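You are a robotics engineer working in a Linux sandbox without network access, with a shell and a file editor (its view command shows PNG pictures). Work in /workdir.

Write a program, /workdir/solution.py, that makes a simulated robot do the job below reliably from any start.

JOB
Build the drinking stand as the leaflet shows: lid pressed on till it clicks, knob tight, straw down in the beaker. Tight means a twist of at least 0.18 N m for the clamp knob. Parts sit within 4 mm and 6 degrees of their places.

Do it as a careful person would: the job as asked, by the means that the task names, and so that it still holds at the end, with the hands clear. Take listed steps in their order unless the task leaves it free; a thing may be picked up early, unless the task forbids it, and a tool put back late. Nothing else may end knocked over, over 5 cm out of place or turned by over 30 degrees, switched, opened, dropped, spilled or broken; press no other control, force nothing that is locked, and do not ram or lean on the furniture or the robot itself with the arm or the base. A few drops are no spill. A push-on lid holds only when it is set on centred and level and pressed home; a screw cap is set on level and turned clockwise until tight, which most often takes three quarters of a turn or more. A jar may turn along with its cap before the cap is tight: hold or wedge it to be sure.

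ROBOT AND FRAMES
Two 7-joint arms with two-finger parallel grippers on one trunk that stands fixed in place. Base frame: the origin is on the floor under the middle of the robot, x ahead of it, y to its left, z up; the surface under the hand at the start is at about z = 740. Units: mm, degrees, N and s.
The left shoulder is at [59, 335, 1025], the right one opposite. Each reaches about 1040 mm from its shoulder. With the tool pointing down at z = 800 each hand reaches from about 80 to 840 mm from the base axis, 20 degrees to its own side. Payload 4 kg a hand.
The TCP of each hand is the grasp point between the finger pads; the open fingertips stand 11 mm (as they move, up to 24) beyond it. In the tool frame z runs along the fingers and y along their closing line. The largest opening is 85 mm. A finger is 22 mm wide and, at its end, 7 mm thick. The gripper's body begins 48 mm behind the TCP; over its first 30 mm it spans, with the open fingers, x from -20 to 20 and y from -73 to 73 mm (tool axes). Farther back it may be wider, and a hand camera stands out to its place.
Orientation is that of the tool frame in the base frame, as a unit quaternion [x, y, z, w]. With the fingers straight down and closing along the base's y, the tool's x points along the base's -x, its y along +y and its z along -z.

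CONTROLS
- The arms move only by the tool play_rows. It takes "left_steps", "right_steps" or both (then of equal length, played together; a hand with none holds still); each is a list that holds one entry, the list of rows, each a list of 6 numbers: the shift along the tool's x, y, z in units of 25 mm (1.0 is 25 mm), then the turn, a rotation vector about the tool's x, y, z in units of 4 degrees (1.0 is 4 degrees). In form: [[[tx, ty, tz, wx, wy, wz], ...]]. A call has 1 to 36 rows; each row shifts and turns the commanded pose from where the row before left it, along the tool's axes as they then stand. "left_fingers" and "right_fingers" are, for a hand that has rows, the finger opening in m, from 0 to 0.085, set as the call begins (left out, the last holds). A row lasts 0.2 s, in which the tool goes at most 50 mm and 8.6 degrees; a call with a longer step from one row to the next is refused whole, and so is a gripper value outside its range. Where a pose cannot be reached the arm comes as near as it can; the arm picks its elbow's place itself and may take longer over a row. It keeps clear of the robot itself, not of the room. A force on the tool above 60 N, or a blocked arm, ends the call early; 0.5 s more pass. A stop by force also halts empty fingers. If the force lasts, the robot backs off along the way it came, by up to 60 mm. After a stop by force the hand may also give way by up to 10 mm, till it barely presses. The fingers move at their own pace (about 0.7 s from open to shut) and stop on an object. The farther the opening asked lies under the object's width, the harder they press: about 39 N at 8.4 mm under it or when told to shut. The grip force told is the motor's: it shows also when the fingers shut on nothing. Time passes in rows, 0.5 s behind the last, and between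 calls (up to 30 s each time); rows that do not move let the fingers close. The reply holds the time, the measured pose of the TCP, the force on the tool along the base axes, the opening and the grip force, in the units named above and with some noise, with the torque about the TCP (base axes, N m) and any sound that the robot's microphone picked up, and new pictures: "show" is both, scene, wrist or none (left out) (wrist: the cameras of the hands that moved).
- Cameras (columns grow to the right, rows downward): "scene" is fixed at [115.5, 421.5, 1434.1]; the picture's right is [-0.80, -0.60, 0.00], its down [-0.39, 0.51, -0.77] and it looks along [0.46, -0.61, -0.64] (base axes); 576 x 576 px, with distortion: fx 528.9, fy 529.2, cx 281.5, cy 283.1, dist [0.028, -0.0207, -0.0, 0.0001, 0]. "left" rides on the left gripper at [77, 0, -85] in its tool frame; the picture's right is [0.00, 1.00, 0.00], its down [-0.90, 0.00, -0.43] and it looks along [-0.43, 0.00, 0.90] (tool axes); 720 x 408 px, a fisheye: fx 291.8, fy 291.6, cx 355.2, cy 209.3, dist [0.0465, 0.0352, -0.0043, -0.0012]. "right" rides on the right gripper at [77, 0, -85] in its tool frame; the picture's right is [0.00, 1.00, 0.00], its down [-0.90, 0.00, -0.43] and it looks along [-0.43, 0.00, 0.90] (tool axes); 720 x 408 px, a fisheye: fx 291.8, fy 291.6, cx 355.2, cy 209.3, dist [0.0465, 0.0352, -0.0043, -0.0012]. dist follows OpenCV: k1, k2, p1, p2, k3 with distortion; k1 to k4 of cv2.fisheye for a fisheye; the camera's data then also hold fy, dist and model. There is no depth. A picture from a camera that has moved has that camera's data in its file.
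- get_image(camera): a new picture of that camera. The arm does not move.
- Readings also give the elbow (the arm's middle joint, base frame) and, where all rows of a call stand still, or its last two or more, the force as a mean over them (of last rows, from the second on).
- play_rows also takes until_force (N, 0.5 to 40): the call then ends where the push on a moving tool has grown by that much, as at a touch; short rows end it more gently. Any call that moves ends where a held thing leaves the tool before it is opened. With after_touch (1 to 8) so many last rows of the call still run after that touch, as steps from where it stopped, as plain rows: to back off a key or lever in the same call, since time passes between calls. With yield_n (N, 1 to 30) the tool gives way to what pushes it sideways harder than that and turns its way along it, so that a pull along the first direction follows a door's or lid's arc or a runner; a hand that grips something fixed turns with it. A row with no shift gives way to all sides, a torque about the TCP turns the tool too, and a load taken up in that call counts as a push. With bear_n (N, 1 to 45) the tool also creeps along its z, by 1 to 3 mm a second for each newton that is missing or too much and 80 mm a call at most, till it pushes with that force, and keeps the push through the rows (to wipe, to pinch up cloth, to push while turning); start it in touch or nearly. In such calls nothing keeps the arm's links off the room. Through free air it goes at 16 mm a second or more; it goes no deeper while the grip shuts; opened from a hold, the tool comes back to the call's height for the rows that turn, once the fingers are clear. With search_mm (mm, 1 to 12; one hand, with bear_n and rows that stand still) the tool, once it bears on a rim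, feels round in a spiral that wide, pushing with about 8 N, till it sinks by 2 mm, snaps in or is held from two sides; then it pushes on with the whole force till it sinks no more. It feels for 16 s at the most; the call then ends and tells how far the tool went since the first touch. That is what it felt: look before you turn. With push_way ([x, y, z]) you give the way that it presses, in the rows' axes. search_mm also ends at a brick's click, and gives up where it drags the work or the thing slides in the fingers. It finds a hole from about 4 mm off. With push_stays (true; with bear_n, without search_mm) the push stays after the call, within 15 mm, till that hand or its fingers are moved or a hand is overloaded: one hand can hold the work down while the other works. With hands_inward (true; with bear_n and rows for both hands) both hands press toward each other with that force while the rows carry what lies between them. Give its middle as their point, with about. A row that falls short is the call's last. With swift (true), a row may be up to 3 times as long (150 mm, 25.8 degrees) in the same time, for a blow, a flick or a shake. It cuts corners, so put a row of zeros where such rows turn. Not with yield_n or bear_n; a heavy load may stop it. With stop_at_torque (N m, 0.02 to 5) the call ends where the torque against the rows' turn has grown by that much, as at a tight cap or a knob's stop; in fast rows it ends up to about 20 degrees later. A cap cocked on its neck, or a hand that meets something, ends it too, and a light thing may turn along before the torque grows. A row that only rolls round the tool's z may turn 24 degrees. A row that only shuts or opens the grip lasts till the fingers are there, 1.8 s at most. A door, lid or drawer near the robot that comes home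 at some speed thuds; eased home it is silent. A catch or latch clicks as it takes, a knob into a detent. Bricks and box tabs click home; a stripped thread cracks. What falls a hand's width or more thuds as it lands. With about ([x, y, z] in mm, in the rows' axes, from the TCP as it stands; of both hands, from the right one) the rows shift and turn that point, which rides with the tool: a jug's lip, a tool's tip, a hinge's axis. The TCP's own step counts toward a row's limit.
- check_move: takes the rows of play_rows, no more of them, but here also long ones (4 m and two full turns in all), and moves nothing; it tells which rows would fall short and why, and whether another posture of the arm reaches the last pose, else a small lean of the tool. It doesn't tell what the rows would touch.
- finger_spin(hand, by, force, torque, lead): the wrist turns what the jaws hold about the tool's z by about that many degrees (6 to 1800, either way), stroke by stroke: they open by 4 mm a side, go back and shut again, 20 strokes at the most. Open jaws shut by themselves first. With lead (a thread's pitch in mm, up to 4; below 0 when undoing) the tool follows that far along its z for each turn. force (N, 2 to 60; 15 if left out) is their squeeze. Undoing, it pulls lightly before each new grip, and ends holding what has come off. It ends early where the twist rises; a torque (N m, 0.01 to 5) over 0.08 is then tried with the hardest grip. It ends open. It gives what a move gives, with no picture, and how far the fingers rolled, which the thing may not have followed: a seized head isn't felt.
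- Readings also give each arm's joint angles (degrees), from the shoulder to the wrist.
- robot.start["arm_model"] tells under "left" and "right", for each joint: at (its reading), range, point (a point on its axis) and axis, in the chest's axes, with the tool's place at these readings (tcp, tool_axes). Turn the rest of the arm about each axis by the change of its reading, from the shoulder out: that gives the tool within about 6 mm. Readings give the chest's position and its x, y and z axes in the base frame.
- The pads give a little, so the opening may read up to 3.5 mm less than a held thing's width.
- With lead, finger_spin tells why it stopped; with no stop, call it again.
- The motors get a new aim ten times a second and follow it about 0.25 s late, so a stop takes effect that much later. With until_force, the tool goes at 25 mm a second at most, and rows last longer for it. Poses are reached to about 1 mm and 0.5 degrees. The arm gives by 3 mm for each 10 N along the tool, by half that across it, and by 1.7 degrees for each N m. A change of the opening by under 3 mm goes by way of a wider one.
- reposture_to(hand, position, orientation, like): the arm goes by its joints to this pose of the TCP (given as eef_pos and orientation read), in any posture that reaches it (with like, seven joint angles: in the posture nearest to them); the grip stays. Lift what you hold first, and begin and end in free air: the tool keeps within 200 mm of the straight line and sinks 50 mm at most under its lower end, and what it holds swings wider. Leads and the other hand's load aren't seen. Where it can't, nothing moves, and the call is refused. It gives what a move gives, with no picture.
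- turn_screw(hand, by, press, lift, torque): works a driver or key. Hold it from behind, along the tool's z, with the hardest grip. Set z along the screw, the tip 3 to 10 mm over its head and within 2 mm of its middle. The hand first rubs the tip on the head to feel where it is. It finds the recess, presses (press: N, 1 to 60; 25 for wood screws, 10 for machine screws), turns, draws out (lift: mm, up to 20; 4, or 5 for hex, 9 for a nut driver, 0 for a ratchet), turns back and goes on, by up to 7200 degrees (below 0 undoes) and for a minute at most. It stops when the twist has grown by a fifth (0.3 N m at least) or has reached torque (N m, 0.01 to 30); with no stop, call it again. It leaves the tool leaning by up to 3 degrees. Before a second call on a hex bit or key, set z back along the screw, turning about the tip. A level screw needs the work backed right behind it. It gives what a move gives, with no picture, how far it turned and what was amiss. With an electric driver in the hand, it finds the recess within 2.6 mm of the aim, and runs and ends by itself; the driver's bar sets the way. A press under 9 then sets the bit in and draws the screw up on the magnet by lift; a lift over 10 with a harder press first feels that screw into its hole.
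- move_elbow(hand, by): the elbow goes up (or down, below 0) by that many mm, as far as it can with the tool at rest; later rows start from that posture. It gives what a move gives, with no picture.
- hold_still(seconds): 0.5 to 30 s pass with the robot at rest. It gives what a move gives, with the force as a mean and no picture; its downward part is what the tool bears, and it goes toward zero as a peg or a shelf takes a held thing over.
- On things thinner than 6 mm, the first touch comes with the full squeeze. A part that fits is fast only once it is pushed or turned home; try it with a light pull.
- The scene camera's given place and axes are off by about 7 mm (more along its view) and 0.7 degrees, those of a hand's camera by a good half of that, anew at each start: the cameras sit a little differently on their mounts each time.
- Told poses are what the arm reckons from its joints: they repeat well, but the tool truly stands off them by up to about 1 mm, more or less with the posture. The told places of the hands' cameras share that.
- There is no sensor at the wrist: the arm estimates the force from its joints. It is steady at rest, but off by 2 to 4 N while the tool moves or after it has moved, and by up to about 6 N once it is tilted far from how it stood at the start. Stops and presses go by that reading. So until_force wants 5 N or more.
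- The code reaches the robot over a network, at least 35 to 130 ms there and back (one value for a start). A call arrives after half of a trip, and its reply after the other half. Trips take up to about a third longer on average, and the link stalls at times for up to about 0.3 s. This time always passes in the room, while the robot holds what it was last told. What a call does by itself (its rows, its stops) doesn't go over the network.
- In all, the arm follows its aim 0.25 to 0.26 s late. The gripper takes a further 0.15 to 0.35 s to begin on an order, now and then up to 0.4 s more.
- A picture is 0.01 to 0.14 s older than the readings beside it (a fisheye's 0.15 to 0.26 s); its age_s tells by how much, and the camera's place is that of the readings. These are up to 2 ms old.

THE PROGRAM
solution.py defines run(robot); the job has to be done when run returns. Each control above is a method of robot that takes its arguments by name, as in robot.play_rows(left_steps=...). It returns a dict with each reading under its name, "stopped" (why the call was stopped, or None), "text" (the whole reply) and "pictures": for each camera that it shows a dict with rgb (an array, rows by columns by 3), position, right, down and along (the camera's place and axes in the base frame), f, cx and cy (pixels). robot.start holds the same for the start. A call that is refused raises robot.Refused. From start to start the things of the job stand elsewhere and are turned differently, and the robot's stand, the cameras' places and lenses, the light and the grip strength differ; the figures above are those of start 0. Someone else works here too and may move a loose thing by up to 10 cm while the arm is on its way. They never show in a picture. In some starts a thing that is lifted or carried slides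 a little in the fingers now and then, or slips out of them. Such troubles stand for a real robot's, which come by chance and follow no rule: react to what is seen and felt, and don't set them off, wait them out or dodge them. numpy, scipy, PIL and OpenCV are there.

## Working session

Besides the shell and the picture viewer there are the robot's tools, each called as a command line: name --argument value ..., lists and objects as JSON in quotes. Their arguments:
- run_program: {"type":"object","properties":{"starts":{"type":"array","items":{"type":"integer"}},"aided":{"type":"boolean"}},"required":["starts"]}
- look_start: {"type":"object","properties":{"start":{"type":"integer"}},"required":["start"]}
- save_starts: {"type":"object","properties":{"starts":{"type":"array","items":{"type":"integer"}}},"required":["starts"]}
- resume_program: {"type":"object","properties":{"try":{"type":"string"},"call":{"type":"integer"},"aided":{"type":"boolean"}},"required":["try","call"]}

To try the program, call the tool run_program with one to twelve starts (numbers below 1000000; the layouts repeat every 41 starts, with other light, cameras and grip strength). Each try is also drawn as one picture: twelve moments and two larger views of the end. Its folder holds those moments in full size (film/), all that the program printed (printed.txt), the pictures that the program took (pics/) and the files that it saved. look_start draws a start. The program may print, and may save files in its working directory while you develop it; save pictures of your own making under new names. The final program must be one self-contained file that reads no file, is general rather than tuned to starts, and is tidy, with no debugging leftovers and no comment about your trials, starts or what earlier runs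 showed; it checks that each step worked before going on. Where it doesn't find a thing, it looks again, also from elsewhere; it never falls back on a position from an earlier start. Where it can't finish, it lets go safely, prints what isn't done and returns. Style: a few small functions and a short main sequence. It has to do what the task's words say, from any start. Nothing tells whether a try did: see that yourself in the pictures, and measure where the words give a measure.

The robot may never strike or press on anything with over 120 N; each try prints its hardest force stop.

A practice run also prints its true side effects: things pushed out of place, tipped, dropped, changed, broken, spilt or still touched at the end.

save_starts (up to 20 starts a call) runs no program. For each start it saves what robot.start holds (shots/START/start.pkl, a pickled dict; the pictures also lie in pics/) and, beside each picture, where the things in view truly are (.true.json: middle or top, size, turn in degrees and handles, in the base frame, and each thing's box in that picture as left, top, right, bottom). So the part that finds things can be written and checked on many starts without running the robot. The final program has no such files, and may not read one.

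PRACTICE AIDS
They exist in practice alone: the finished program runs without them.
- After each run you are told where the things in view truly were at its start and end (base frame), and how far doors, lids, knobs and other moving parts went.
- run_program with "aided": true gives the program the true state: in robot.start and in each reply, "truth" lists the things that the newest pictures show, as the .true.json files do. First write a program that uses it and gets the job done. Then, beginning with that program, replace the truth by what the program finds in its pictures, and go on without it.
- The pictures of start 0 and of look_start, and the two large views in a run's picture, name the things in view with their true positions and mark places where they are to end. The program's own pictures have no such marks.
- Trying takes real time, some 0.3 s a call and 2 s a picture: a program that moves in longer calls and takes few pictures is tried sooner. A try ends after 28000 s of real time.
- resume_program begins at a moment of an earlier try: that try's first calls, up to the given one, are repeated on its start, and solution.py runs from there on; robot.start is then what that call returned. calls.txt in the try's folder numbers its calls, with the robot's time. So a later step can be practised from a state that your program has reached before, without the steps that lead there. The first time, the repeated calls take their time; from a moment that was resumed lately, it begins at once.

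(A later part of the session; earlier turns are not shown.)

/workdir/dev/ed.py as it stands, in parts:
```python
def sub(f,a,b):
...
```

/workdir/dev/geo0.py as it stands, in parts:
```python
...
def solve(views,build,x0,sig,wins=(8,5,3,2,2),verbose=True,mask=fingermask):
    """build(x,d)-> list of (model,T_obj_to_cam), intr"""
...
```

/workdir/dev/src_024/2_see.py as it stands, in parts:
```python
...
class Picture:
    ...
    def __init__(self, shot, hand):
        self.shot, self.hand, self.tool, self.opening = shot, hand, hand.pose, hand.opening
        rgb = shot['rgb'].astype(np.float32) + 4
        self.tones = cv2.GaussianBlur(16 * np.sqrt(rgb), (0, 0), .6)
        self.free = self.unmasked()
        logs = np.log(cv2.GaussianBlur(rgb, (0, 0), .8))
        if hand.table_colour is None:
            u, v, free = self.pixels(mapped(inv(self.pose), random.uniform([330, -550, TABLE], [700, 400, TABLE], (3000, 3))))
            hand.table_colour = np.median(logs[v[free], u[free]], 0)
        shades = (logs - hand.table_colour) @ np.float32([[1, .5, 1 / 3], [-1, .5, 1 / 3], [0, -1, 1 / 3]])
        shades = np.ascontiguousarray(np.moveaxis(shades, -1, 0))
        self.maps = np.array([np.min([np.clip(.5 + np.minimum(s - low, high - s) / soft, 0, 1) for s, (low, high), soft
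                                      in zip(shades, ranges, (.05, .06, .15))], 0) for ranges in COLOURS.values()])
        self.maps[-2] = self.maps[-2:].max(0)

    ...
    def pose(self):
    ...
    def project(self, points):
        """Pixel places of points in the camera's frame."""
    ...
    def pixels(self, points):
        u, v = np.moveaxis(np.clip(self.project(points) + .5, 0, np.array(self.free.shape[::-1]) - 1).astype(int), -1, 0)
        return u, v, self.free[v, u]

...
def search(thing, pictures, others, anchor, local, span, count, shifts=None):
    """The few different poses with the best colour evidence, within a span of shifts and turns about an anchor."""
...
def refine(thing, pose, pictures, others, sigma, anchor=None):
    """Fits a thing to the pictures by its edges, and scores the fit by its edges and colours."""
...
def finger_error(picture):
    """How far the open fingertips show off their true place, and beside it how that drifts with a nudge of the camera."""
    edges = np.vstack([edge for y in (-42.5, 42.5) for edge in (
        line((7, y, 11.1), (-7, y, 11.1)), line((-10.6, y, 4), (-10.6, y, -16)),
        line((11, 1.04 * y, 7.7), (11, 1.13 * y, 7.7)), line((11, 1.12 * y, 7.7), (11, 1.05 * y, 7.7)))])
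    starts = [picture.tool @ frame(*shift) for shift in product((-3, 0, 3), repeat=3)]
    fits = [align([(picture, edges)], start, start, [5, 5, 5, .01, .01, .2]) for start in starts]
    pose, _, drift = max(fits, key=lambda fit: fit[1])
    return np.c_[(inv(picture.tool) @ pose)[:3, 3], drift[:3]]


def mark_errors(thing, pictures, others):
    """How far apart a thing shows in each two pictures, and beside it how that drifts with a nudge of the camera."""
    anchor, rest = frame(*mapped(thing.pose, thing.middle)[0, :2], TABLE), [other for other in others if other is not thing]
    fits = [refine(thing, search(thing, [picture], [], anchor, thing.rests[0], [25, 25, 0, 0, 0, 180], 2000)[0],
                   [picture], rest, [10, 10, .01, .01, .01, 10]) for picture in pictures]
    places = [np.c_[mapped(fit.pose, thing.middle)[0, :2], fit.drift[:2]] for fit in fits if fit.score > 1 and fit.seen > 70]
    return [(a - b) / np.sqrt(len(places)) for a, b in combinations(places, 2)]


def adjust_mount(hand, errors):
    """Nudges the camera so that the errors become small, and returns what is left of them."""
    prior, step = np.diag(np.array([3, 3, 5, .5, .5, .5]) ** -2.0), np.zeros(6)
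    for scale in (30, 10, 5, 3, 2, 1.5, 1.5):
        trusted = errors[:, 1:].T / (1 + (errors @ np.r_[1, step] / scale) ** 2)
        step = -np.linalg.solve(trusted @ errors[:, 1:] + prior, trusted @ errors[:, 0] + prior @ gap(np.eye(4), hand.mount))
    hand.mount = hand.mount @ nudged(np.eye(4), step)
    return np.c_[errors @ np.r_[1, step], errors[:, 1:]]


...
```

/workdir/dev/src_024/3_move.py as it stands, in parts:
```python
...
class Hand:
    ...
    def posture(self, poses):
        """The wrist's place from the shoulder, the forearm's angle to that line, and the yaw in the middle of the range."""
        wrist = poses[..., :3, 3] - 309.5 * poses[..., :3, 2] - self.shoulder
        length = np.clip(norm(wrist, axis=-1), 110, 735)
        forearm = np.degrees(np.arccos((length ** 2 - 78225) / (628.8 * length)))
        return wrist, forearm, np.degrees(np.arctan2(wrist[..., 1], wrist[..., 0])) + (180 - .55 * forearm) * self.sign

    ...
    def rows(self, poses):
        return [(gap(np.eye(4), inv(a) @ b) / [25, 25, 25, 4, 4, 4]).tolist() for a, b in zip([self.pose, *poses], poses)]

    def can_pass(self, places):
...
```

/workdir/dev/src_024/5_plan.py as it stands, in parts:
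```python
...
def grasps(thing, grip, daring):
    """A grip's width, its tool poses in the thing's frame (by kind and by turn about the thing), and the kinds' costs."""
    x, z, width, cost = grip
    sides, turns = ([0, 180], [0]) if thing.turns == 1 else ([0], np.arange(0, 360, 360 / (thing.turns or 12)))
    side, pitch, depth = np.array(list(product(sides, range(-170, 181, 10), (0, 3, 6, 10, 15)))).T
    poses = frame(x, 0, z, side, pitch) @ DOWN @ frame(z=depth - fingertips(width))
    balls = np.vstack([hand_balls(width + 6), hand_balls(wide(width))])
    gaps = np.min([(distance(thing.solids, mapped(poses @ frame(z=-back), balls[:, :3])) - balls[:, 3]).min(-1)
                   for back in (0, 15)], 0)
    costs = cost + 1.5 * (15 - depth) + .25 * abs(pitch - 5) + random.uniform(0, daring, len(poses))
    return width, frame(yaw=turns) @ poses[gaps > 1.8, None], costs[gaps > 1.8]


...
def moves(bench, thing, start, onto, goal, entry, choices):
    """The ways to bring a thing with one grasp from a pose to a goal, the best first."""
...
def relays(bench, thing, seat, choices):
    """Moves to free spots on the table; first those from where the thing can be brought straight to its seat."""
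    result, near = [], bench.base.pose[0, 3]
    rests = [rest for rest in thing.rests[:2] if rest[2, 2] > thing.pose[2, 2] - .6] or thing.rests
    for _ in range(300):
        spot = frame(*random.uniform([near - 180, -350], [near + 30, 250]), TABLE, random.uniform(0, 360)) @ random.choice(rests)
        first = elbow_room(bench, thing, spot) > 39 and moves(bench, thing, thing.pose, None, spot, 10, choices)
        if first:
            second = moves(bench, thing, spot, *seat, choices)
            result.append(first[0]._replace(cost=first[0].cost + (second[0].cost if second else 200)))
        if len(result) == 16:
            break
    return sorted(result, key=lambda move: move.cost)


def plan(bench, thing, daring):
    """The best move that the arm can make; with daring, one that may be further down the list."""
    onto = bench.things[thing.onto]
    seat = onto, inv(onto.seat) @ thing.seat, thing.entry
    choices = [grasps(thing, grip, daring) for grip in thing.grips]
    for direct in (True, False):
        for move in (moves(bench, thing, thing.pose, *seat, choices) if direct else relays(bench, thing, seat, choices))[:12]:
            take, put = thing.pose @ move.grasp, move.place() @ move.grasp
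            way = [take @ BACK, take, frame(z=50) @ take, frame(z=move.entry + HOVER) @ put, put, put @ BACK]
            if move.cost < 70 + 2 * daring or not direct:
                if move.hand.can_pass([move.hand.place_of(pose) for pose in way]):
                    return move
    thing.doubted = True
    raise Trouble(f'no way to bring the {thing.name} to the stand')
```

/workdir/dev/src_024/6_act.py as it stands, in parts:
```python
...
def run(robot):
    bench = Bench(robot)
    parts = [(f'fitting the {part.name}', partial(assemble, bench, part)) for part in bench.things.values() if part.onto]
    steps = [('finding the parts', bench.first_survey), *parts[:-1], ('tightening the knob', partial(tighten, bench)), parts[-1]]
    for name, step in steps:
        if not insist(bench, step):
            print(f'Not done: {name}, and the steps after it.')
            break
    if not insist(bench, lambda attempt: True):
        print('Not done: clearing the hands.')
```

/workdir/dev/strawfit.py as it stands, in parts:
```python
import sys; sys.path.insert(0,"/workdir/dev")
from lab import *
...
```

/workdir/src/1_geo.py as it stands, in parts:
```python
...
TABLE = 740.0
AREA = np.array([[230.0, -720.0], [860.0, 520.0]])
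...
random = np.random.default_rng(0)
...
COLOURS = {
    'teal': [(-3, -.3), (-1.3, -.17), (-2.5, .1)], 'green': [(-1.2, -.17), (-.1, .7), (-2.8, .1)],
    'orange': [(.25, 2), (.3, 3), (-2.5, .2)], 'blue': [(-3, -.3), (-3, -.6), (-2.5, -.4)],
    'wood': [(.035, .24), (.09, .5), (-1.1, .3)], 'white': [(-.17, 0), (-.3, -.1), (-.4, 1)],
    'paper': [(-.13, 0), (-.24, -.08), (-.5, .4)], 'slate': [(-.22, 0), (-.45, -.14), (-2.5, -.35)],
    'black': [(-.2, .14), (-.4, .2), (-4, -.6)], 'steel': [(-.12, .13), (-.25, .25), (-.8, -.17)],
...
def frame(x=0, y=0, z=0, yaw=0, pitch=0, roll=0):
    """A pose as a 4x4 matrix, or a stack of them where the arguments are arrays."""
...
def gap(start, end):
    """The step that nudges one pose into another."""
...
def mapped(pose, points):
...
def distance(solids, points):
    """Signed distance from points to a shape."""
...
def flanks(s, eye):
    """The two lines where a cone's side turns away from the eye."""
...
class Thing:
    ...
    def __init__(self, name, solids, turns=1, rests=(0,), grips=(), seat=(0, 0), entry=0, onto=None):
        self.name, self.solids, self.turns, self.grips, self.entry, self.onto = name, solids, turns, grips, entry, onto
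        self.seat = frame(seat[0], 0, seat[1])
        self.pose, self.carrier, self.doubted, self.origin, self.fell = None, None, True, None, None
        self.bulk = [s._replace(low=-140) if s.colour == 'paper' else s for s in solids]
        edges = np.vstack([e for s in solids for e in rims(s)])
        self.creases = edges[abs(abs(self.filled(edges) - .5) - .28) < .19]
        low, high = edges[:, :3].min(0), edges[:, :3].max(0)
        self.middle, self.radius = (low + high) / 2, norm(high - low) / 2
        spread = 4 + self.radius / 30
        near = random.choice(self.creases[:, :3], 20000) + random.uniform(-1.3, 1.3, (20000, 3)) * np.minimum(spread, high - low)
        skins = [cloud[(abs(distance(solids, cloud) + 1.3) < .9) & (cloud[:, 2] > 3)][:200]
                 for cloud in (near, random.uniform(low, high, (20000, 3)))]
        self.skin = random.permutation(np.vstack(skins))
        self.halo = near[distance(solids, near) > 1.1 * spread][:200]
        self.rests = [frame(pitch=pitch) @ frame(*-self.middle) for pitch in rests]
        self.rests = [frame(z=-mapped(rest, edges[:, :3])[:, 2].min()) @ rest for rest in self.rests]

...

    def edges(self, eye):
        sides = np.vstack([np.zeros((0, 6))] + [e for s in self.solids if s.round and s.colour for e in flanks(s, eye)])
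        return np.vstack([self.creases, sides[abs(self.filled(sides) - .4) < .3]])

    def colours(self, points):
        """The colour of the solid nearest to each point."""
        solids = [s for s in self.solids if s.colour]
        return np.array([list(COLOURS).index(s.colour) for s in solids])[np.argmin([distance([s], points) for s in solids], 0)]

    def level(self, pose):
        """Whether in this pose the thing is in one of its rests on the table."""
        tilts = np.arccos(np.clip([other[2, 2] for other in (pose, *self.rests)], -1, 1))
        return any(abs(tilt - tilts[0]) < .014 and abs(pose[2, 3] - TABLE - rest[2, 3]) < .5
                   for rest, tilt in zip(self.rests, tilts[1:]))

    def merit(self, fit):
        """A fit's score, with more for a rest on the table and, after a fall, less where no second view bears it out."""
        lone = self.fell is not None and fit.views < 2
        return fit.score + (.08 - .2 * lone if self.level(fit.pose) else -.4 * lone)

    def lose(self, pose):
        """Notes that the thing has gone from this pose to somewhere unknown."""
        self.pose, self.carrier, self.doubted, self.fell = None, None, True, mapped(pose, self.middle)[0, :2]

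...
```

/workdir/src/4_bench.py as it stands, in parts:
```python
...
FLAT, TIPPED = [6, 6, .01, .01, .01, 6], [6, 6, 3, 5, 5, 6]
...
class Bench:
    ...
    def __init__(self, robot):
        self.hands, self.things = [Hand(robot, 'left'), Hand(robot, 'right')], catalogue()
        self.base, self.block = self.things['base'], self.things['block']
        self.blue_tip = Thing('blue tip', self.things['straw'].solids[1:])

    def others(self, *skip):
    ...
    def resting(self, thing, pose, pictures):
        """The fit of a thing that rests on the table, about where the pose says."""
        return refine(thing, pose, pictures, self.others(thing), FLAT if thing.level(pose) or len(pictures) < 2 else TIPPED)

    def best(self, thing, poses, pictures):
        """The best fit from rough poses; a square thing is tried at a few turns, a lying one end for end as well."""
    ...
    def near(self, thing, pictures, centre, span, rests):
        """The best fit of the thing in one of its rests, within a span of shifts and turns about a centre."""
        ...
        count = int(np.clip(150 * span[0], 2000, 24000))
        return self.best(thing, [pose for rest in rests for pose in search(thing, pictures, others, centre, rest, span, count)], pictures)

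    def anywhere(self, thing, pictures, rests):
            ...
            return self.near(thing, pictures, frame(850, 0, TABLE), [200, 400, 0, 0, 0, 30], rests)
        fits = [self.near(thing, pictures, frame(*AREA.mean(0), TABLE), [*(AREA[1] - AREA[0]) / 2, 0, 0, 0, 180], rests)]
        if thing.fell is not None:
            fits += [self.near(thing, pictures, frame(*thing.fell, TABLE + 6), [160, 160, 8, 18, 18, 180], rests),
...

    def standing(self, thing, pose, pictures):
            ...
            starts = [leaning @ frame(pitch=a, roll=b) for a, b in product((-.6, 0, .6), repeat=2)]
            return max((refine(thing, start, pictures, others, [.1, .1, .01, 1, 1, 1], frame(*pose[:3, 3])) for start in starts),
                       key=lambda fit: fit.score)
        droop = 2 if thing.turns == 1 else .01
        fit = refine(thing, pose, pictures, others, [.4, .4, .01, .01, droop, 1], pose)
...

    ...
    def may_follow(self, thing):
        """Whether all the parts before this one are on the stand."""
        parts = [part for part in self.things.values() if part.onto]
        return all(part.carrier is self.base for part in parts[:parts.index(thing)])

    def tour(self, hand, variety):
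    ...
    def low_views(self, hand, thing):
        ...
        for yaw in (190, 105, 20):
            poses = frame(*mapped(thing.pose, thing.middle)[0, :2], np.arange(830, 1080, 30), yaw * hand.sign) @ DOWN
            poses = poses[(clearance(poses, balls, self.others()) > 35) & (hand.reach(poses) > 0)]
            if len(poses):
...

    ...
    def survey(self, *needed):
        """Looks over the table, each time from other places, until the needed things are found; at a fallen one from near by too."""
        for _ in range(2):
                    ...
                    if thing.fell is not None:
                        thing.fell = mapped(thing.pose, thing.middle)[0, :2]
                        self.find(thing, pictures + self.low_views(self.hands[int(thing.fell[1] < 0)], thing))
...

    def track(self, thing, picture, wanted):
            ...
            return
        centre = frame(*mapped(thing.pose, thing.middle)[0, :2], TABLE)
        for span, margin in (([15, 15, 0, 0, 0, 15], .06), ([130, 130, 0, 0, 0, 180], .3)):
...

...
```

```bash
cd /workdir && python3 - <<'P'
import sys; sys.path.insert(0,'/workdir/dev')
from ed import *
f='src/1_geo.py'
sub(f,'''        near = random.choice(self.creases[:, :3], 20000) + random.uniform(-1.3, 1.3, (20000, 3)) * np.minimum(spread, high - low)
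''','''        near = random.choice(self.creases[:, :3], 20000)
        near += random.uniform(-1.3, 1.3, near.shape) * np.minimum(spread, high - low)
''')
sub(f,'''    def edges(self, eye):
        sides = np.vstack([np.zeros((0, 6))] + [e for s in self.solids if s.round and s.colour for e in flanks(s, eye)])
''','''    def edges(self, eye):
        """The creases, and the flanks as they show from the eye."""
        sides = np.vstack([np.zeros((0, 6))] + [e for s in self.solids if s.round and s.colour for e in flanks(s, eye)])
''')
sub(f,'''        return np.array([list(COLOURS).index(s.colour) for s in solids])[np.argmin([distance([s], points) for s in solids], 0)]
''','''        nearest = np.argmin([distance([s], points) for s in solids], 0)
        return np.array([list(COLOURS).index(s.colour) for s in solids])[nearest]
''')
sub(f,'''"""A fit's score, with more for a rest on the table and, after a fall, less where no second view bears it out."""''',
'''"""A fit's score, with more for a rest on the table and, after a fall, less where only one view shows it."""''')
f='src/2_see.py'
sub(f,'''            u, v, free = self.pixels(mapped(inv(self.pose), random.uniform([330, -550, TABLE], [700, 400, TABLE], (3000, 3))))
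''','''            table = random.uniform([330, -550, TABLE], [700, 400, TABLE], (3000, 3))
            u, v, free = self.pixels(mapped(inv(self.pose), table))
''')
sub(f,'''        u, v = np.moveaxis(np.clip(self.project(points) + .5, 0, np.array(self.free.shape[::-1]) - 1).astype(int), -1, 0)
''','''        """Columns and rows of points in the camera's frame, and whether they are in view."""
        last = np.array(self.free.shape[::-1]) - 1
        u, v = np.moveaxis(np.clip(self.project(points) + .5, 0, last).astype(int), -1, 0)
''')
sub(f,'''"""How far the open fingertips show off their true place, and beside it how that drifts with a nudge of the camera."""''',
'''"""How far the open fingertips show off their place, and beside it how that drifts with a nudge of the camera."""''')
sub(f,'''    anchor, rest = frame(*mapped(thing.pose, thing.middle)[0, :2], TABLE), [other for other in others if other is not thing]
''','''    anchor, rest = frame(*thing.spot(), TABLE), [other for other in others if other is not thing]
''')
sub(f,'''    places = [np.c_[mapped(fit.pose, thing.middle)[0, :2], fit.drift[:2]] for fit in fits if fit.score > 1 and fit.seen > 70]
''','''    places = [np.c_[thing.spot(fit.pose), fit.drift[:2]] for fit in fits if fit.score > 1 and fit.seen > 70]
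''')
sub(f,'''        step = -np.linalg.solve(trusted @ errors[:, 1:] + prior, trusted @ errors[:, 0] + prior @ gap(np.eye(4), hand.mount))
''','''        pull = trusted @ errors[:, 0] + prior @ gap(np.eye(4), hand.mount)
        step = -np.linalg.solve(trusted @ errors[:, 1:] + prior, pull)
''')
f='src/1_geo.py'
sub(f,'''    def level(self, pose):''','''    def spot(self, pose=None):
        """The x and y of the thing's middle."""
        return mapped(self.pose if pose is None else pose, self.middle)[0, :2]

    def level(self, pose):''')
sub(f,"None, None, True, mapped(pose, self.middle)[0, :2]","None, None, True, self.spot(pose)")
f='src/3_move.py'
sub(f,'''"""The wrist's place from the shoulder, the forearm's angle to that line, and the yaw in the middle of the range."""''',
'''"""The wrist's place from the shoulder, the forearm's angle to that line, and the middle of the yaw's range."""''')
sub(f,'''        return [(gap(np.eye(4), inv(a) @ b) / [25, 25, 25, 4, 4, 4]).tolist() for a, b in zip([self.pose, *poses], poses)]
''','''        units = [25, 25, 25, 4, 4, 4]
        return [(gap(np.eye(4), inv(a) @ b) / units).tolist() for a, b in zip([self.pose, *poses], poses)]
''')
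f='src/4_bench.py'
sub(f,'''        return refine(thing, pose, pictures, self.others(thing), FLAT if thing.level(pose) or len(pictures) < 2 else TIPPED)
''','''        sigma = FLAT if thing.level(pose) or len(pictures) < 2 else TIPPED
        return refine(thing, pose, pictures, self.others(thing), sigma)
''')
sub(f,'''        return self.best(thing, [pose for rest in rests for pose in search(thing, pictures, others, centre, rest, span, count)], pictures)
''','''        poses = [pose for rest in rests for pose in search(thing, pictures, others, centre, rest, span, count)]
        return self.best(thing, poses, pictures)
''')
sub(f,'''        fits = [self.near(thing, pictures, frame(*AREA.mean(0), TABLE), [*(AREA[1] - AREA[0]) / 2, 0, 0, 0, 180], rests)]
''','''        span = [*(AREA[1] - AREA[0]) / 2, 0, 0, 0, 180]
        fits = [self.near(thing, pictures, frame(*AREA.mean(0), TABLE), span, rests)]
''')
sub(f,'''            return max((refine(thing, start, pictures, others, [.1, .1, .01, 1, 1, 1], frame(*pose[:3, 3])) for start in starts),
                       key=lambda fit: fit.score)
''','''            foot, sigma = frame(*pose[:3, 3]), [.1, .1, .01, 1, 1, 1]
            fits = [refine(thing, start, pictures, others, sigma, foot) for start in starts]
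            return max(fits, key=lambda fit: fit.score)
''')
sub(f,'''"""Looks over the table, each time from other places, until the needed things are found; at a fallen one from near by too."""''',
'''"""Looks over the table from new places until the needed things are found, and closely at any that fell."""''')
sub(f,"thing.fell = mapped(thing.pose, thing.middle)[0, :2]","thing.fell = thing.spot()")
sub(f,"frame(*mapped(thing.pose, thing.middle)[0, :2], np.arange","frame(*thing.spot(), np.arange")
sub(f,"centre = frame(*mapped(thing.pose, thing.middle)[0, :2], TABLE)","centre = frame(*thing.spot(), TABLE)")
f='src/5_plan.py'
sub(f,'''"""A grip's width, its tool poses in the thing's frame (by kind and by turn about the thing), and the kinds' costs."""''',
'''"""A grip's width, its tool poses in the thing's frame (by kind and by turn about it), and the kinds' costs."""''')
sub(f,'''        spot = frame(*random.uniform([near - 180, -350], [near + 30, 250]), TABLE, random.uniform(0, 360)) @ random.choice(rests)
''','''        x, y, yaw = random.uniform([near - 180, -350, 0], [near + 30, 250, 360])
        spot = frame(x, y, TABLE, yaw) @ random.choice(rests)
''')
sub(f,'''        for move in (moves(bench, thing, thing.pose, *seat, choices) if direct else relays(bench, thing, seat, choices))[:12]:
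''','''        options = moves(bench, thing, thing.pose, *seat, choices) if direct else relays(bench, thing, seat, choices)
        for move in options[:12]:
''')
f='src/6_act.py'
sub(f,'''    parts = [(f'fitting the {part.name}', partial(assemble, bench, part)) for part in bench.things.values() if part.onto]
    steps = [('finding the parts', bench.first_survey), *parts[:-1], ('tightening the knob', partial(tighten, bench)), parts[-1]]
''','''    steps = [('finding the parts', bench.first_survey)]
    steps += [(f'fitting the {part.name}', partial(assemble, bench, part)) for part in bench.parts]
    steps.insert(-1, ('tightening the knob', partial(tighten, bench)))
''')
f='src/4_bench.py'
sub(f,'''        self.blue_tip = ''','''        self.parts = [thing for thing in self.things.values() if thing.onto]
        self.blue_tip = ''')
sub(f,'''        parts = [part for part in self.things.values() if part.onto]
        return all(part.carrier is self.base for part in parts[:parts.index(thing)])
''','''        return all(part.carrier is self.base for part in self.parts[:self.parts.index(thing)])
''')
P
awk 'length>120{print FILENAME":"FNR": "length}' src/*.py; python3 -m pyflakes --version 2>/dev/null; ./build.sh; cp -r src dev/src_026
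```

```text
1295 lines
```

run_program --starts '[51,52,54,55,56,57,58,60,82,83]' --aided true

```text
start 51: the program ran to its end; ended at 653 s after 312 calls; force stops 0; side effects: none; picture: runs/026_start51/film.png
truly, at the start (base frame, mm): square post middle [575.0, -237.0, 831.0], turned -88.0 degrees; beaker ring middle [359.0, 135.0, 748.0], turned -28.0 degrees; spacer tube middle [551.0, 181.0, 790.0], turned -55.0 degrees; slim beaker middle [500.0, 108.0, 796.0], turned 123.0 degrees; straw guide middle [340.0, -270.0, 748.0], turned -100.0 degrees; steel straw middle [577.0, -305.0, 857.0], turned -88.0 degrees; beaker lid middle [447.0, 254.0, 752.0], turned 25.0 degrees; clamp knob middle [501.0, -240.0, 752.0], turned -175.0 degrees; parts block middle [577.0, -267.0, 755.0], turned -88.0 degrees; stand base middle [510.0, -40.0, 759.0], turned -90.0 degrees; leaflet middle [765.0, -52.0, 873.0], turned -93.0 degrees
truly, at the end (base frame, mm): square post middle [510.0, 10.0, 839.0], turned -89.0 degrees; beaker ring middle [513.0, -39.0, 792.0], turned -87.0 degrees; spacer tube middle [510.0, 10.0, 850.0], turned 1.0 degrees; slim beaker middle [512.0, -69.0, 808.0], turned 127.0 degrees; straw guide middle [511.0, -27.0, 908.0], turned -89.0 degrees; steel straw middle [511.0, -69.0, 868.0], turned -61.0 degrees; beaker lid middle [512.0, -69.0, 870.0], turned 14.0 degrees; clamp knob middle [510.0, 10.0, 928.0], turned -161.0 degrees
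po0.0 ri0.3 sp0.1 be0.0 li2.8 gu0.4 kn-0.2 st0.1 | cpu 41

start 52: the program ran to its end; ended at 872 s after 408 calls; force stops 0; side effects: none; picture: runs/026_start52/film.png
truly, at the start (base frame, mm): square post middle [518.0, -259.0, 831.0], turned -56.0 degrees; beaker ring middle [344.0, -163.0, 748.0], turned -127.0 degrees; spacer tube middle [543.0, 73.0, 790.0], turned -85.0 degrees; slim beaker middle [355.0, 61.0, 796.0], turned 85.0 degrees; straw guide middle [432.0, -529.0, 748.0], turned 47.0 degrees; steel straw middle [555.0, -316.0, 857.0], turned -56.0 degrees; beaker lid middle [362.0, 199.0, 752.0], turned -173.0 degrees; clamp knob middle [623.0, -399.0, 752.0], turned -166.0 degrees; parts block middle [535.0, -284.0, 755.0], turned -56.0 degrees; leaflet middle [764.0, -49.0, 873.0], turned -99.0 degrees; stand base middle [510.0, -90.0, 759.0], turned -90.0 degrees
truly, at the end (base frame, mm): square post middle [510.0, -40.0, 839.0], turned -90.0 degrees; beaker ring middle [510.0, -89.0, 792.0], turned -90.0 degrees; spacer tube middle [510.0, -40.0, 850.0], turned -90.0 degrees; slim beaker middle [508.0, -118.0, 808.0], turned 66.0 degrees; straw guide middle [510.0, -77.0, 908.0], turned -90.0 degrees; steel straw middle [509.0, -118.0, 869.0], turned -31.0 degrees; beaker lid middle [508.0, -118.0, 870.0], turned -159.0 degrees; clamp knob middle [510.0, -40.0, 928.0], turned -150.0 degrees; parts block middle [535.0, -284.0, 755.0], turned -56.0 degrees
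[236] Trouble: the beaker is not where it was.
po-0.3 ri-0.4 ri-0.1 sp0.6 be-1.0 li0.2 gu-0.1 kn-0.6 st0.3 | cpu 68

start 54: the program ran to its end; ended at 755 s after 353 calls; force stops 0; side effects: none; picture: runs/026_start54/film.png
truly, at the start (base frame, mm): square post middle [731.0, -228.0, 831.0], turned -95.0 degrees; beaker ring middle [578.0, 315.0, 748.0], turned -35.0 degrees; spacer tube middle [596.0, 57.0, 790.0], turned -52.0 degrees; slim beaker middle [429.0, 145.0, 796.0], turned 117.0 degrees; straw guide middle [460.0, -522.0, 748.0], turned -9.0 degrees; steel straw middle [724.0, -295.0, 857.0], turned -95.0 degrees; beaker lid middle [593.0, 161.0, 752.0], turned -159.0 degrees; clamp knob middle [557.0, -539.0, 752.0], turned -131.0 degrees; stand base middle [610.0, -90.0, 759.0], turned -90.0 degrees; parts block middle [728.0, -257.0, 755.0], turned -95.0 degrees; leaflet middle [912.0, -16.0, 873.0], turned -96.0 degrees
truly, at the end (base frame, mm): square post middle [610.0, -40.0, 839.0], turned 1.0 degrees; beaker ring middle [611.0, -89.0, 792.0], turned -89.0 degrees; spacer tube middle [610.0, -40.0, 850.0], turned 1.0 degrees; slim beaker middle [610.0, -118.0, 808.0], turned 108.0 degrees; straw guide middle [611.0, -77.0, 908.0], turned -89.0 degrees; steel straw middle [610.0, -118.0, 869.0], turned -90.0 degrees; beaker lid middle [610.0, -118.0, 870.0], turned -135.0 degrees; clamp knob middle [610.0, -40.0, 928.0], turned -154.0 degrees
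[208] Trouble: the lid is not where it was.
po0.5 ri-0.5 ri-0.3 sp-1.1 be-1.2 li2.6 gu0.2 kn-0.6 st0.1 | cpu 52

start 55: the program ran to its end; ended at 831 s after 439 calls; force stops 0; side effects: ds post on the floor; picture: runs/026_start55/film.png
truly, at the start (base frame, mm): square post middle [665.0, -393.0, 831.0], turned -55.0 degrees; beaker ring middle [429.0, 138.0, 748.0], turned -168.0 degrees; spacer tube middle [562.0, 57.0, 790.0], turned -75.0 degrees; slim beaker middle [547.0, 293.0, 796.0], turned 72.0 degrees; straw guide middle [558.0, -333.0, 748.0], turned 115.0 degrees; steel straw middle [704.0, -450.0, 857.0], turned -55.0 degrees; beaker lid middle [704.0, 43.0, 752.0], turned 39.0 degrees; clamp knob middle [362.0, -288.0, 752.0], turned -4.0 degrees; stand base middle [560.0, -140.0, 759.0], turned -90.0 degrees; parts block middle [683.0, -418.0, 755.0], turned -55.0 degrees
truly, at the end (base frame, mm): square post middle [3.0, -330.0, 11.0], turned -6.0 degrees; beaker ring middle [511.0, 120.0, 748.0], turned -168.0 degrees; spacer tube middle [562.0, 57.0, 790.0], turned -75.0 degrees; slim beaker middle [547.0, 293.0, 796.0], turned 72.0 degrees; straw guide middle [558.0, -333.0, 748.0], turned 115.0 degrees; steel straw middle [704.0, -450.0, 857.0], turned -55.0 degrees; beaker lid middle [704.0, 43.0, 752.0], turned 39.0 degrees; clamp knob middle [362.0, -288.0, 752.0], turned -4.0 degrees; tomato pizza slice middle [470.0, 720.0, 763.0], turned -87.0 degrees
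[125] Trouble: the post is not to be seen.
[179] Trouble: the post is not to be seen.
[231] Trouble: the post is not to be seen.
[283] Trouble: the post is not to be seen.
[335] Trouble: the post is not to be seen.
[387] Trouble: the post is not to be seen.
KeyError('too many troubles')
 | cpu 167

start 56: the program ran to its end; ended at 897 s after 427 calls; force stops 0; side effects: none; picture: runs/026_start56/film.png
truly, at the start (base frame, mm): square post middle [478.0, -220.0, 831.0], turned -87.0 degrees; beaker ring middle [468.0, 239.0, 748.0], turned -60.0 degrees; spacer tube middle [642.0, 178.0, 790.0], turned -120.0 degrees; slim beaker middle [688.0, 92.0, 796.0], turned 70.0 degrees; straw guide middle [354.0, 153.0, 748.0], turned 85.0 degrees; steel straw middle [481.0, -288.0, 857.0], turned -87.0 degrees; beaker lid middle [579.0, 421.0, 752.0], turned 7.0 degrees; clamp knob middle [513.0, -414.0, 752.0], turned 149.0 degrees; stand base middle [560.0, 10.0, 759.0], turned -90.0 degrees; parts block middle [479.0, -250.0, 755.0], turned -87.0 degrees
truly, at the end (base frame, mm): square post middle [560.0, 60.0, 839.0], turned -88.0 degrees; beaker ring middle [562.0, 11.0, 792.0], turned -88.0 degrees; spacer tube middle [560.0, 60.0, 850.0], turned -178.0 degrees; slim beaker middle [561.0, -18.0, 808.0], turned 40.0 degrees; straw guide middle [561.0, 23.0, 908.0], turned -88.0 degrees; steel straw middle [562.0, -18.0, 868.0], turned -120.0 degrees; beaker lid middle [561.0, -18.0, 870.0], turned -26.0 degrees; clamp knob middle [560.0, 60.0, 928.0], turned 148.0 degrees; parts block middle [479.0, -250.0, 755.0], turned -87.0 degrees
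[96] Trouble: the ring is not where it was.
po-3.4 ri-1.0 sp0.5 be-1.2 li1.4 gu13.4 gu13.6 gu13.2 gu13.3 gu-0.3 kn-0.9 st0.1 | cpu 64

start 57: the program ran to its end; ended at 684 s after 313 calls; force stops 0; side effects: none; picture: runs/026_start57/film.png
truly, at the start (base frame, mm): square post middle [706.0, -451.0, 831.0], turned -106.0 degrees; beaker ring middle [481.0, -18.0, 748.0], turned -85.0 degrees; spacer tube middle [700.0, 34.0, 790.0], turned -69.0 degrees; slim beaker middle [762.0, -49.0, 796.0], turned -143.0 degrees; straw guide middle [540.0, -471.0, 748.0], turned -126.0 degrees; steel straw middle [686.0, -516.0, 857.0], turned -106.0 degrees; beaker lid middle [675.0, 177.0, 752.0], turned -19.0 degrees; clamp knob middle [576.0, -570.0, 752.0], turned -37.0 degrees; parts block middle [698.0, -480.0, 755.0], turned -106.0 degrees; stand base middle [610.0, -190.0, 759.0], turned -90.0 degrees
truly, at the end (base frame, mm): square post middle [610.0, -140.0, 839.0], turned -180.0 degrees; beaker ring middle [610.0, -189.0, 792.0], turned -90.0 degrees; spacer tube middle [610.0, -140.0, 850.0], turned -90.0 degrees; slim beaker middle [609.0, -219.0, 808.0], turned -179.0 degrees; straw guide middle [610.0, -177.0, 908.0], turned -90.0 degrees; steel straw middle [609.0, -219.0, 869.0], turned -89.0 degrees; beaker lid middle [609.0, -219.0, 870.0], turned -60.0 degrees; clamp knob middle [610.0, -140.0, 928.0], turned -40.0 degrees; tomato pizza slice middle [520.0, 670.0, 763.0], turned -87.0 degrees
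po-1.0 ri0.1 sp0.0 be-0.2 li7.2 gu-0.5 kn-0.5 st0.5 | cpu 39

start 58: the program ran to its end; ended at 669 s after 307 calls; force stops 0; side effects: none; picture: runs/026_start58/film.png
truly, at the start (base frame, mm): square post middle [618.0, -368.0, 831.0], turned -115.0 degrees; beaker ring middle [362.0, 119.0, 748.0], turned 0.0 degrees; spacer tube middle [540.0, 13.0, 790.0], turned -75.0 degrees; slim beaker middle [293.0, 235.0, 796.0], turned 173.0 degrees; straw guide middle [325.0, -393.0, 748.0], turned 161.0 degrees; steel straw middle [588.0, -430.0, 857.0], turned -115.0 degrees; beaker lid middle [364.0, 23.0, 752.0], turned -85.0 degrees; clamp knob middle [435.0, -281.0, 752.0], turned -154.0 degrees; leaflet middle [757.0, -33.0, 873.0], turned -100.0 degrees; parts block middle [605.0, -396.0, 755.0], turned -115.0 degrees; stand base middle [460.0, -140.0, 759.0], turned -90.0 degrees
truly, at the end (base frame, mm): square post middle [460.0, -90.0, 839.0], turned -88.0 degrees; beaker ring middle [462.0, -139.0, 792.0], turned -87.0 degrees; spacer tube middle [460.0, -90.0, 850.0], turned -87.0 degrees; slim beaker middle [461.0, -168.0, 808.0], turned 138.0 degrees; straw guide middle [461.0, -127.0, 908.0], turned -89.0 degrees; steel straw middle [462.0, -168.0, 868.0], turned -89.0 degrees; beaker lid middle [461.0, -168.0, 870.0], turned -100.0 degrees; clamp knob middle [460.0, -90.0, 928.0], turned -162.0 degrees; parts block middle [605.0, -396.0, 755.0], turned -115.0 degrees
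po-1.3 ri-0.5 sp0.1 be-1.1 li1.2 gu-1.4 kn-0.8 st0.1 | cpu 41

start 60: the program ran to its end; ended at 852 s after 418 calls; force stops 0; side effects: none; picture: runs/026_start60/film.png
truly, at the start (base frame, mm): square post middle [538.0, -417.0, 831.0], turned -68.0 degrees; beaker ring middle [467.0, 93.0, 748.0], turned 9.0 degrees; spacer tube middle [647.0, -13.0, 790.0], turned -94.0 degrees; slim beaker middle [383.0, -135.0, 796.0], turned 60.0 degrees; straw guide middle [699.0, -459.0, 748.0], turned -12.0 degrees; steel straw middle [562.0, -481.0, 857.0], turned -68.0 degrees; beaker lid middle [641.0, 120.0, 752.0], turned -95.0 degrees; clamp knob middle [378.0, -227.0, 752.0], turned -5.0 degrees; parts block middle [549.0, -445.0, 755.0], turned -68.0 degrees; stand base middle [560.0, -140.0, 759.0], turned -90.0 degrees
truly, at the end (base frame, mm): square post middle [560.0, -90.0, 839.0], turned -90.0 degrees; beaker ring middle [561.0, -139.0, 792.0], turned -89.0 degrees; spacer tube middle [560.0, -90.0, 850.0], turned -90.0 degrees; slim beaker middle [561.0, -169.0, 808.0], turned 88.0 degrees; straw guide middle [560.0, -127.0, 908.0], turned -90.0 degrees; steel straw middle [560.0, -169.0, 869.0], turned -59.0 degrees; beaker lid middle [561.0, -169.0, 870.0], turned -98.0 degrees; clamp knob middle [560.0, -90.0, 928.0], turned -49.0 degrees; parts block middle [549.0, -445.0, 755.0], turned -68.0 degrees; tomato pizza slice middle [470.0, 720.0, 763.0], turned -87.0 degrees
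[94] Trouble: the hand met something at the ring.
[142] Trouble: the right arm stopped short.
po-0.1 ri-0.0 sp-0.2 be-6.4 li1.3 gu14.6 gu14.7 gu1.6 kn-0.1 st-0.0 | cpu 56

start 82: the program ran to its end; ended at 660 s after 309 calls; force stops 0; side effects: none; picture: runs/026_start82/film.png
truly, at the start (base frame, mm): square post middle [503.0, -294.0, 831.0], turned -66.0 degrees; beaker ring middle [421.0, 22.0, 748.0], turned 82.0 degrees; spacer tube middle [593.0, 42.0, 790.0], turned -64.0 degrees; slim beaker middle [595.0, 109.0, 796.0], turned 5.0 degrees; straw guide middle [693.0, -42.0, 748.0], turned 100.0 degrees; steel straw middle [530.0, -356.0, 857.0], turned -66.0 degrees; beaker lid middle [525.0, 200.0, 752.0], turned 89.0 degrees; clamp knob middle [411.0, -212.0, 752.0], turned -178.0 degrees; parts block middle [515.0, -321.0, 755.0], turned -66.0 degrees; stand base middle [560.0, -140.0, 759.0], turned -90.0 degrees; leaflet middle [861.0, -18.0, 873.0], turned -89.0 degrees
truly, at the end (base frame, mm): square post middle [560.0, -90.0, 839.0], turned -90.0 degrees; beaker ring middle [561.0, -139.0, 792.0], turned -89.0 degrees; spacer tube middle [560.0, -90.0, 850.0], turned -90.0 degrees; slim beaker middle [559.0, -168.0, 808.0], turned 0.0 degrees; straw guide middle [561.0, -127.0, 908.0], turned -90.0 degrees; steel straw middle [560.0, -168.0, 868.0], turned -70.0 degrees; beaker lid middle [559.0, -168.0, 870.0], turned 83.0 degrees; clamp knob middle [560.0, -90.0, 928.0], turned 133.0 degrees; parts block middle [515.0, -321.0, 755.0], turned -66.0 degrees
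po-1.2 ri-0.5 sp0.2 be0.9 li1.1 gu0.1 kn-0.6 st-0.3 | cpu 43

start 83: the program ran to its end; ended at 662 s after 310 calls; force stops 0; side effects: none; picture: runs/026_start83/film.png
truly, at the start (base frame, mm): square post middle [509.0, -208.0, 831.0], turned -75.0 degrees; beaker ring middle [404.0, 115.0, 748.0], turned -4.0 degrees; spacer tube middle [535.0, 92.0, 790.0], turned -117.0 degrees; slim beaker middle [659.0, 229.0, 796.0], turned 79.0 degrees; straw guide middle [649.0, 4.0, 748.0], turned 63.0 degrees; steel straw middle [526.0, -274.0, 857.0], turned -75.0 degrees; beaker lid middle [397.0, 223.0, 752.0], turned 66.0 degrees; clamp knob middle [342.0, -200.0, 752.0], turned 67.0 degrees; parts block middle [517.0, -237.0, 755.0], turned -75.0 degrees; stand base middle [510.0, -40.0, 759.0], turned -90.0 degrees; leaflet middle [819.0, -7.0, 873.0], turned -90.0 degrees
truly, at the end (base frame, mm): square post middle [510.0, 10.0, 839.0], turned -90.0 degrees; beaker ring middle [511.0, -39.0, 792.0], turned -89.0 degrees; spacer tube middle [510.0, 10.0, 850.0], turned -89.0 degrees; slim beaker middle [510.0, -68.0, 808.0], turned 41.0 degrees; straw guide middle [510.0, -27.0, 908.0], turned -90.0 degrees; steel straw middle [510.0, -68.0, 868.0], turned -91.0 degrees; beaker lid middle [510.0, -68.0, 870.0], turned 65.0 degrees; clamp knob middle [510.0, 10.0, 928.0], turned 42.0 degrees; parts block middle [517.0, -237.0, 755.0], turned -75.0 degrees
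po0.0 ri-0.3 sp0.3 be-0.4 li1.5 gu-0.1 kn-0.1 st-0.1 | cpu 41
```

```bash
cd /workdir && dev/L 026_start55 0 130 "xxxx" 170 | grep -vE "find (leaflet|spacer|beaker|lid|guide|knob)" | head -70; cat runs/026_start55/calls.txt | head -5
```

```text
[1] reposture_to left [ 349.9 470.5 1100. ] op 85.2 F [0.0, -1.4, -0.2] []
[2] reposture_to right [ 349.5 -470.1 1099.8] op 85.2 F [0.5, -0.4, 0.2] []
[5] at left [ 481. 359. 1069. 15. 0. 0.] J [-49. 44. -94. 82. 45. 98. 126.] tw -141
[9] at left [ 469. 130. 1070. 95. 0. 0.] J [-10. 32. -64. 76. 28. 88. 35.] tw -34
[13] at left [ 619. 281. 1061. 185. -0. -0.] J [-10. 41. -38. 52. 24. 94. -24.] tw 27
[15] reposture_to left [ 350. 470. 1100.6] op 85.2 F [-0.5, -1.4, 0.9] []
[18] at right [ 480. -360. 1069. -15. 0. 0.] J [-49. 45. -94. 82. 45. 98. 126.] tw 142
[22] at right [ 470. -130. 1070. -95. -0. -0.] J [-10. 33. -64. 76. 29. 89. 34.] tw 33
[26] at right [ 620. -279. 1059. -185. -0. -0.] J [-10. 40. -37. 52. 23. 94. -23.] tw -27
[27] mount left 3 [ 0.45 2.65 -0.05 0.08 -0.04 -0.59]
[27] mount right 3 [ 0.9 1.57 1.2 0.37 0. -0.25]
[27] find block None [ 683. -417.8 740. ] [ 0. -0. 1.] 1.22/0.74 n746
[27] find base None [560.4 -89.8 740. ] [0. 0. 1.] 1.20/0.74 n2464
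[27] find post block [ 665.4 -393.5 745. ] [ 0. -0. 1.] 0.30/0.22 1.32/0.73 0.22/0.11 n966
[27] find ring None [478.3 148.2 740. ] [0. 0. 1.] 1.41/0.69 n1765
[27] find straw block [ 703. -446.5 744. ] [ 0. -0. 1.] 1.35/0.81 1.35/0.81 1.35/0.81 1.35/0.81 1.35/0.81 n223
[30] at right [ 561. -140. 830. -190. -0. -0.] J [ 2. 48. -32. 84. 28. 57. -52.] tw -58
[34] at right [ 561. -140. 831. -105. 0. 0.] J [ -6. 55. -52. 84. 46. 64. 20.] tw 26
[38] at right [ 560. -140. 830. -20. 0. 0.] J [-11. 63. -68. 84. 59. 74. 98.] tw 112
[39] mount right 6 [ 0.89 1.66 1.12 0.37 0.01 -0.33]
[42] reposture_to right [ 349.9 -469.9 1100. ] op 85.2 F [1.2, 0.4, 0.3] []
[45] at left [429. 139. 827. 190. -0. -0.] J [ 6. 36. -32. 109. 27. 43. -62.] tw 74
[49] at left [431. 138. 831. 105. 0. 0.] J [ -7. 44. -53. 108. 45. 52. 6.] tw -11
[53] at left [431. 137. 829. 20. 0. -0.] J [-14. 56. -71. 108. 60. 65. 79.] tw -96
[54] mount left 6 [ 0.61 2.66 -0.07 0.07 -0.08 -0.46]
[57] reposture_to left [ 350.1 470.3 1100.4] op 85.2 F [0.6, -0.9, -0.2] []
[58] PLAN post right cost 5 onto base take [ 664.5 -392.1 892.5 -234.9 10. 0. ] put [560.4 -91.4 900.5 -90. 10. -0. ]
[61] at right [ 660. -384. 958. -235. 10. -0.] J [-14. 42. -26. 67. 27. 71. -69.] tw -76
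[62] see post 1.16/0.75 n164 ERR [0.2 0.2 0.2] yaw -0.1 
[62] see block 1.41/0.86 n115 ERR [-0.1 0.6 -0.1] yaw 0.0 
[65] at right [ 664. -392. 892. -235. 10. 0.] J [-14. 46. -25. 71. 30. 64. -71.] tw -77
[66] see post 0.84/0.67 n163 ERR [ 0.2 -0.2 0.2] yaw -0.2 
[66] see block 1.32/0.81 n110 ERR [-0.3 0.1 -0.1] yaw 0.1 
[69] PRINT Trouble: the post slipped out.
[72] reposture_to right [ 366.1 -466.4 1095.4] op 0.0 F [0.5, 0.6, -0.9] stopped (right hand): the held thing left the tool; the commanded pose is now the measured ['hear
[73] reposture_to right [ 349.7 -469.6 1100.2] op 0.0 F [-0.2, 0.2, -0.2] []
[76] at left [ 442. 435. 1063. 20. 0. -0.] J [ -64. 46. -100. 88. 46. 98. 128.] tw -145
[80] at left [ 442. 241. 1065. 112. -0. 0.] J [-33. 24. -68. 88. 22. 83. 32.] tw -25
[84] at left [ 678. 384. 1054. 190. 0. 0.] J [-14. 51. -37. 32. 28. 102. -15.] tw 16
[86] reposture_to left [ 350.6 470. 1100.2] op 85.2 F [-0.2, -0.8, 0.7] []
[89] at right [ 539. -408. 1067. -33. -0. -0.] J [-45. 47. -85. 70. 48. 100. 120.] tw 132
[93] at right [ 456. -205. 1068. -100. 0. 0.] J [-26. 28. -70. 84. 27. 86. 37.] tw 35
[97] at right [ 679. -395. 1052. -182. -0. -0.] J [-15. 52. -40. 30. 31. 103. -6.] tw -6
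[98] find block None [ 682.5 -417.8 740. ] [ 0. -0. 1.] 1.36/0.81 n790
[98] find base None [559.7 -90. 740. ] [0. 0. 1.] 1.18/0.73 n2200
[98] find post DOUBT None None None 0.31/0.22 0.17/0.11 0.21/0.12 0.57/0.17 0.58/0.16 n917
[98] find ring None [559.8 131.4 740. ] [ 0. -0. 1.] 0.21/0.11 1.40/0.69 0.81/0.44 0.78/0.42 1.40/0.69 n1150
[98] find straw block [ 702.6 -446.5 744. ] [ 0. -0. 1.] 1.28/0.80 1.28/0.80 1.28/0.80 1.28/0.80 1.28/0.80 n287
[99] reposture_to right [ 349.8 -470.4 1100.2] op 85.2 F [1.2, -0.1, -0.6] []
[102] at left [ 494. 386. 1061. 32. -0. 0.] J [-50. 44. -89. 81. 44. 96. 115.] tw -128
[106] at left [ 473. 206. 1064. 108. -0. 0.] J [-23. 30. -66. 81. 27. 86. 31.] tw -28
[110] at left [ 618. 352. 1054. 201. 0. 0.] J [-18. 39. -36. 55. 21. 91. -32.] tw 37
[112] reposture_to left [ 349.5 469.7 1099.8] op 85.2 F [0.7, -1.6, 0.2] []
[115] at right [ 498. -419. 1061. -21. 0. 0.] J [-53. 47. -93. 79. 48. 100. 128.] tw 144
[119] at right [ 466. -241. 1066. -116. -0. 0.] J [-30. 27. -66. 84. 25. 85. 28.] tw 23
[123] at right [ 678. -364. 1052. -207. -0. 0.] J [-12. 50. -33. 32. 25. 101. -32.] tw -35
[124] find block None [ 682.3 -418.3 740. ] [ 0. -0. 1.] 1.17/0.73 n843
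[124] find base None [560.1 -90. 740. ] [0. 0. 1.] 1.14/0.69 n1783
[124] find post DOUBT None None None 0.26/0.22 0.14/0.10 0.29/0.12 0.55/0.24 0.60/0.20 n496
[124] find ring None [560.1 130.9 740. ] [ 0. -0. 1.] 1.40/0.68 n1243
[124] find straw block [ 702.4 -447. 744. ] [ 0. -0. 1.] 1.37/0.83 1.36/0.83 1.37/0.83 1.37/0.83 1.37/0.83 n405
[125] reposture_to right [ 350.2 -470.3 1100.4] op 85.2 F [2.0, 0.5, -0.1] []
[125] PRINT Trouble: the post is not to be seen.
[128] at left [ 507. 303. 1066. 18. 0. 0.] J [-38. 44. -88. 78. 45. 97. 119.] tw -132
1 5.5 s reposture_to
2 8.2 s reposture_to
3 8.3 s check_move
4 10.4 s play_rows
5 11.6 s hold_still
```

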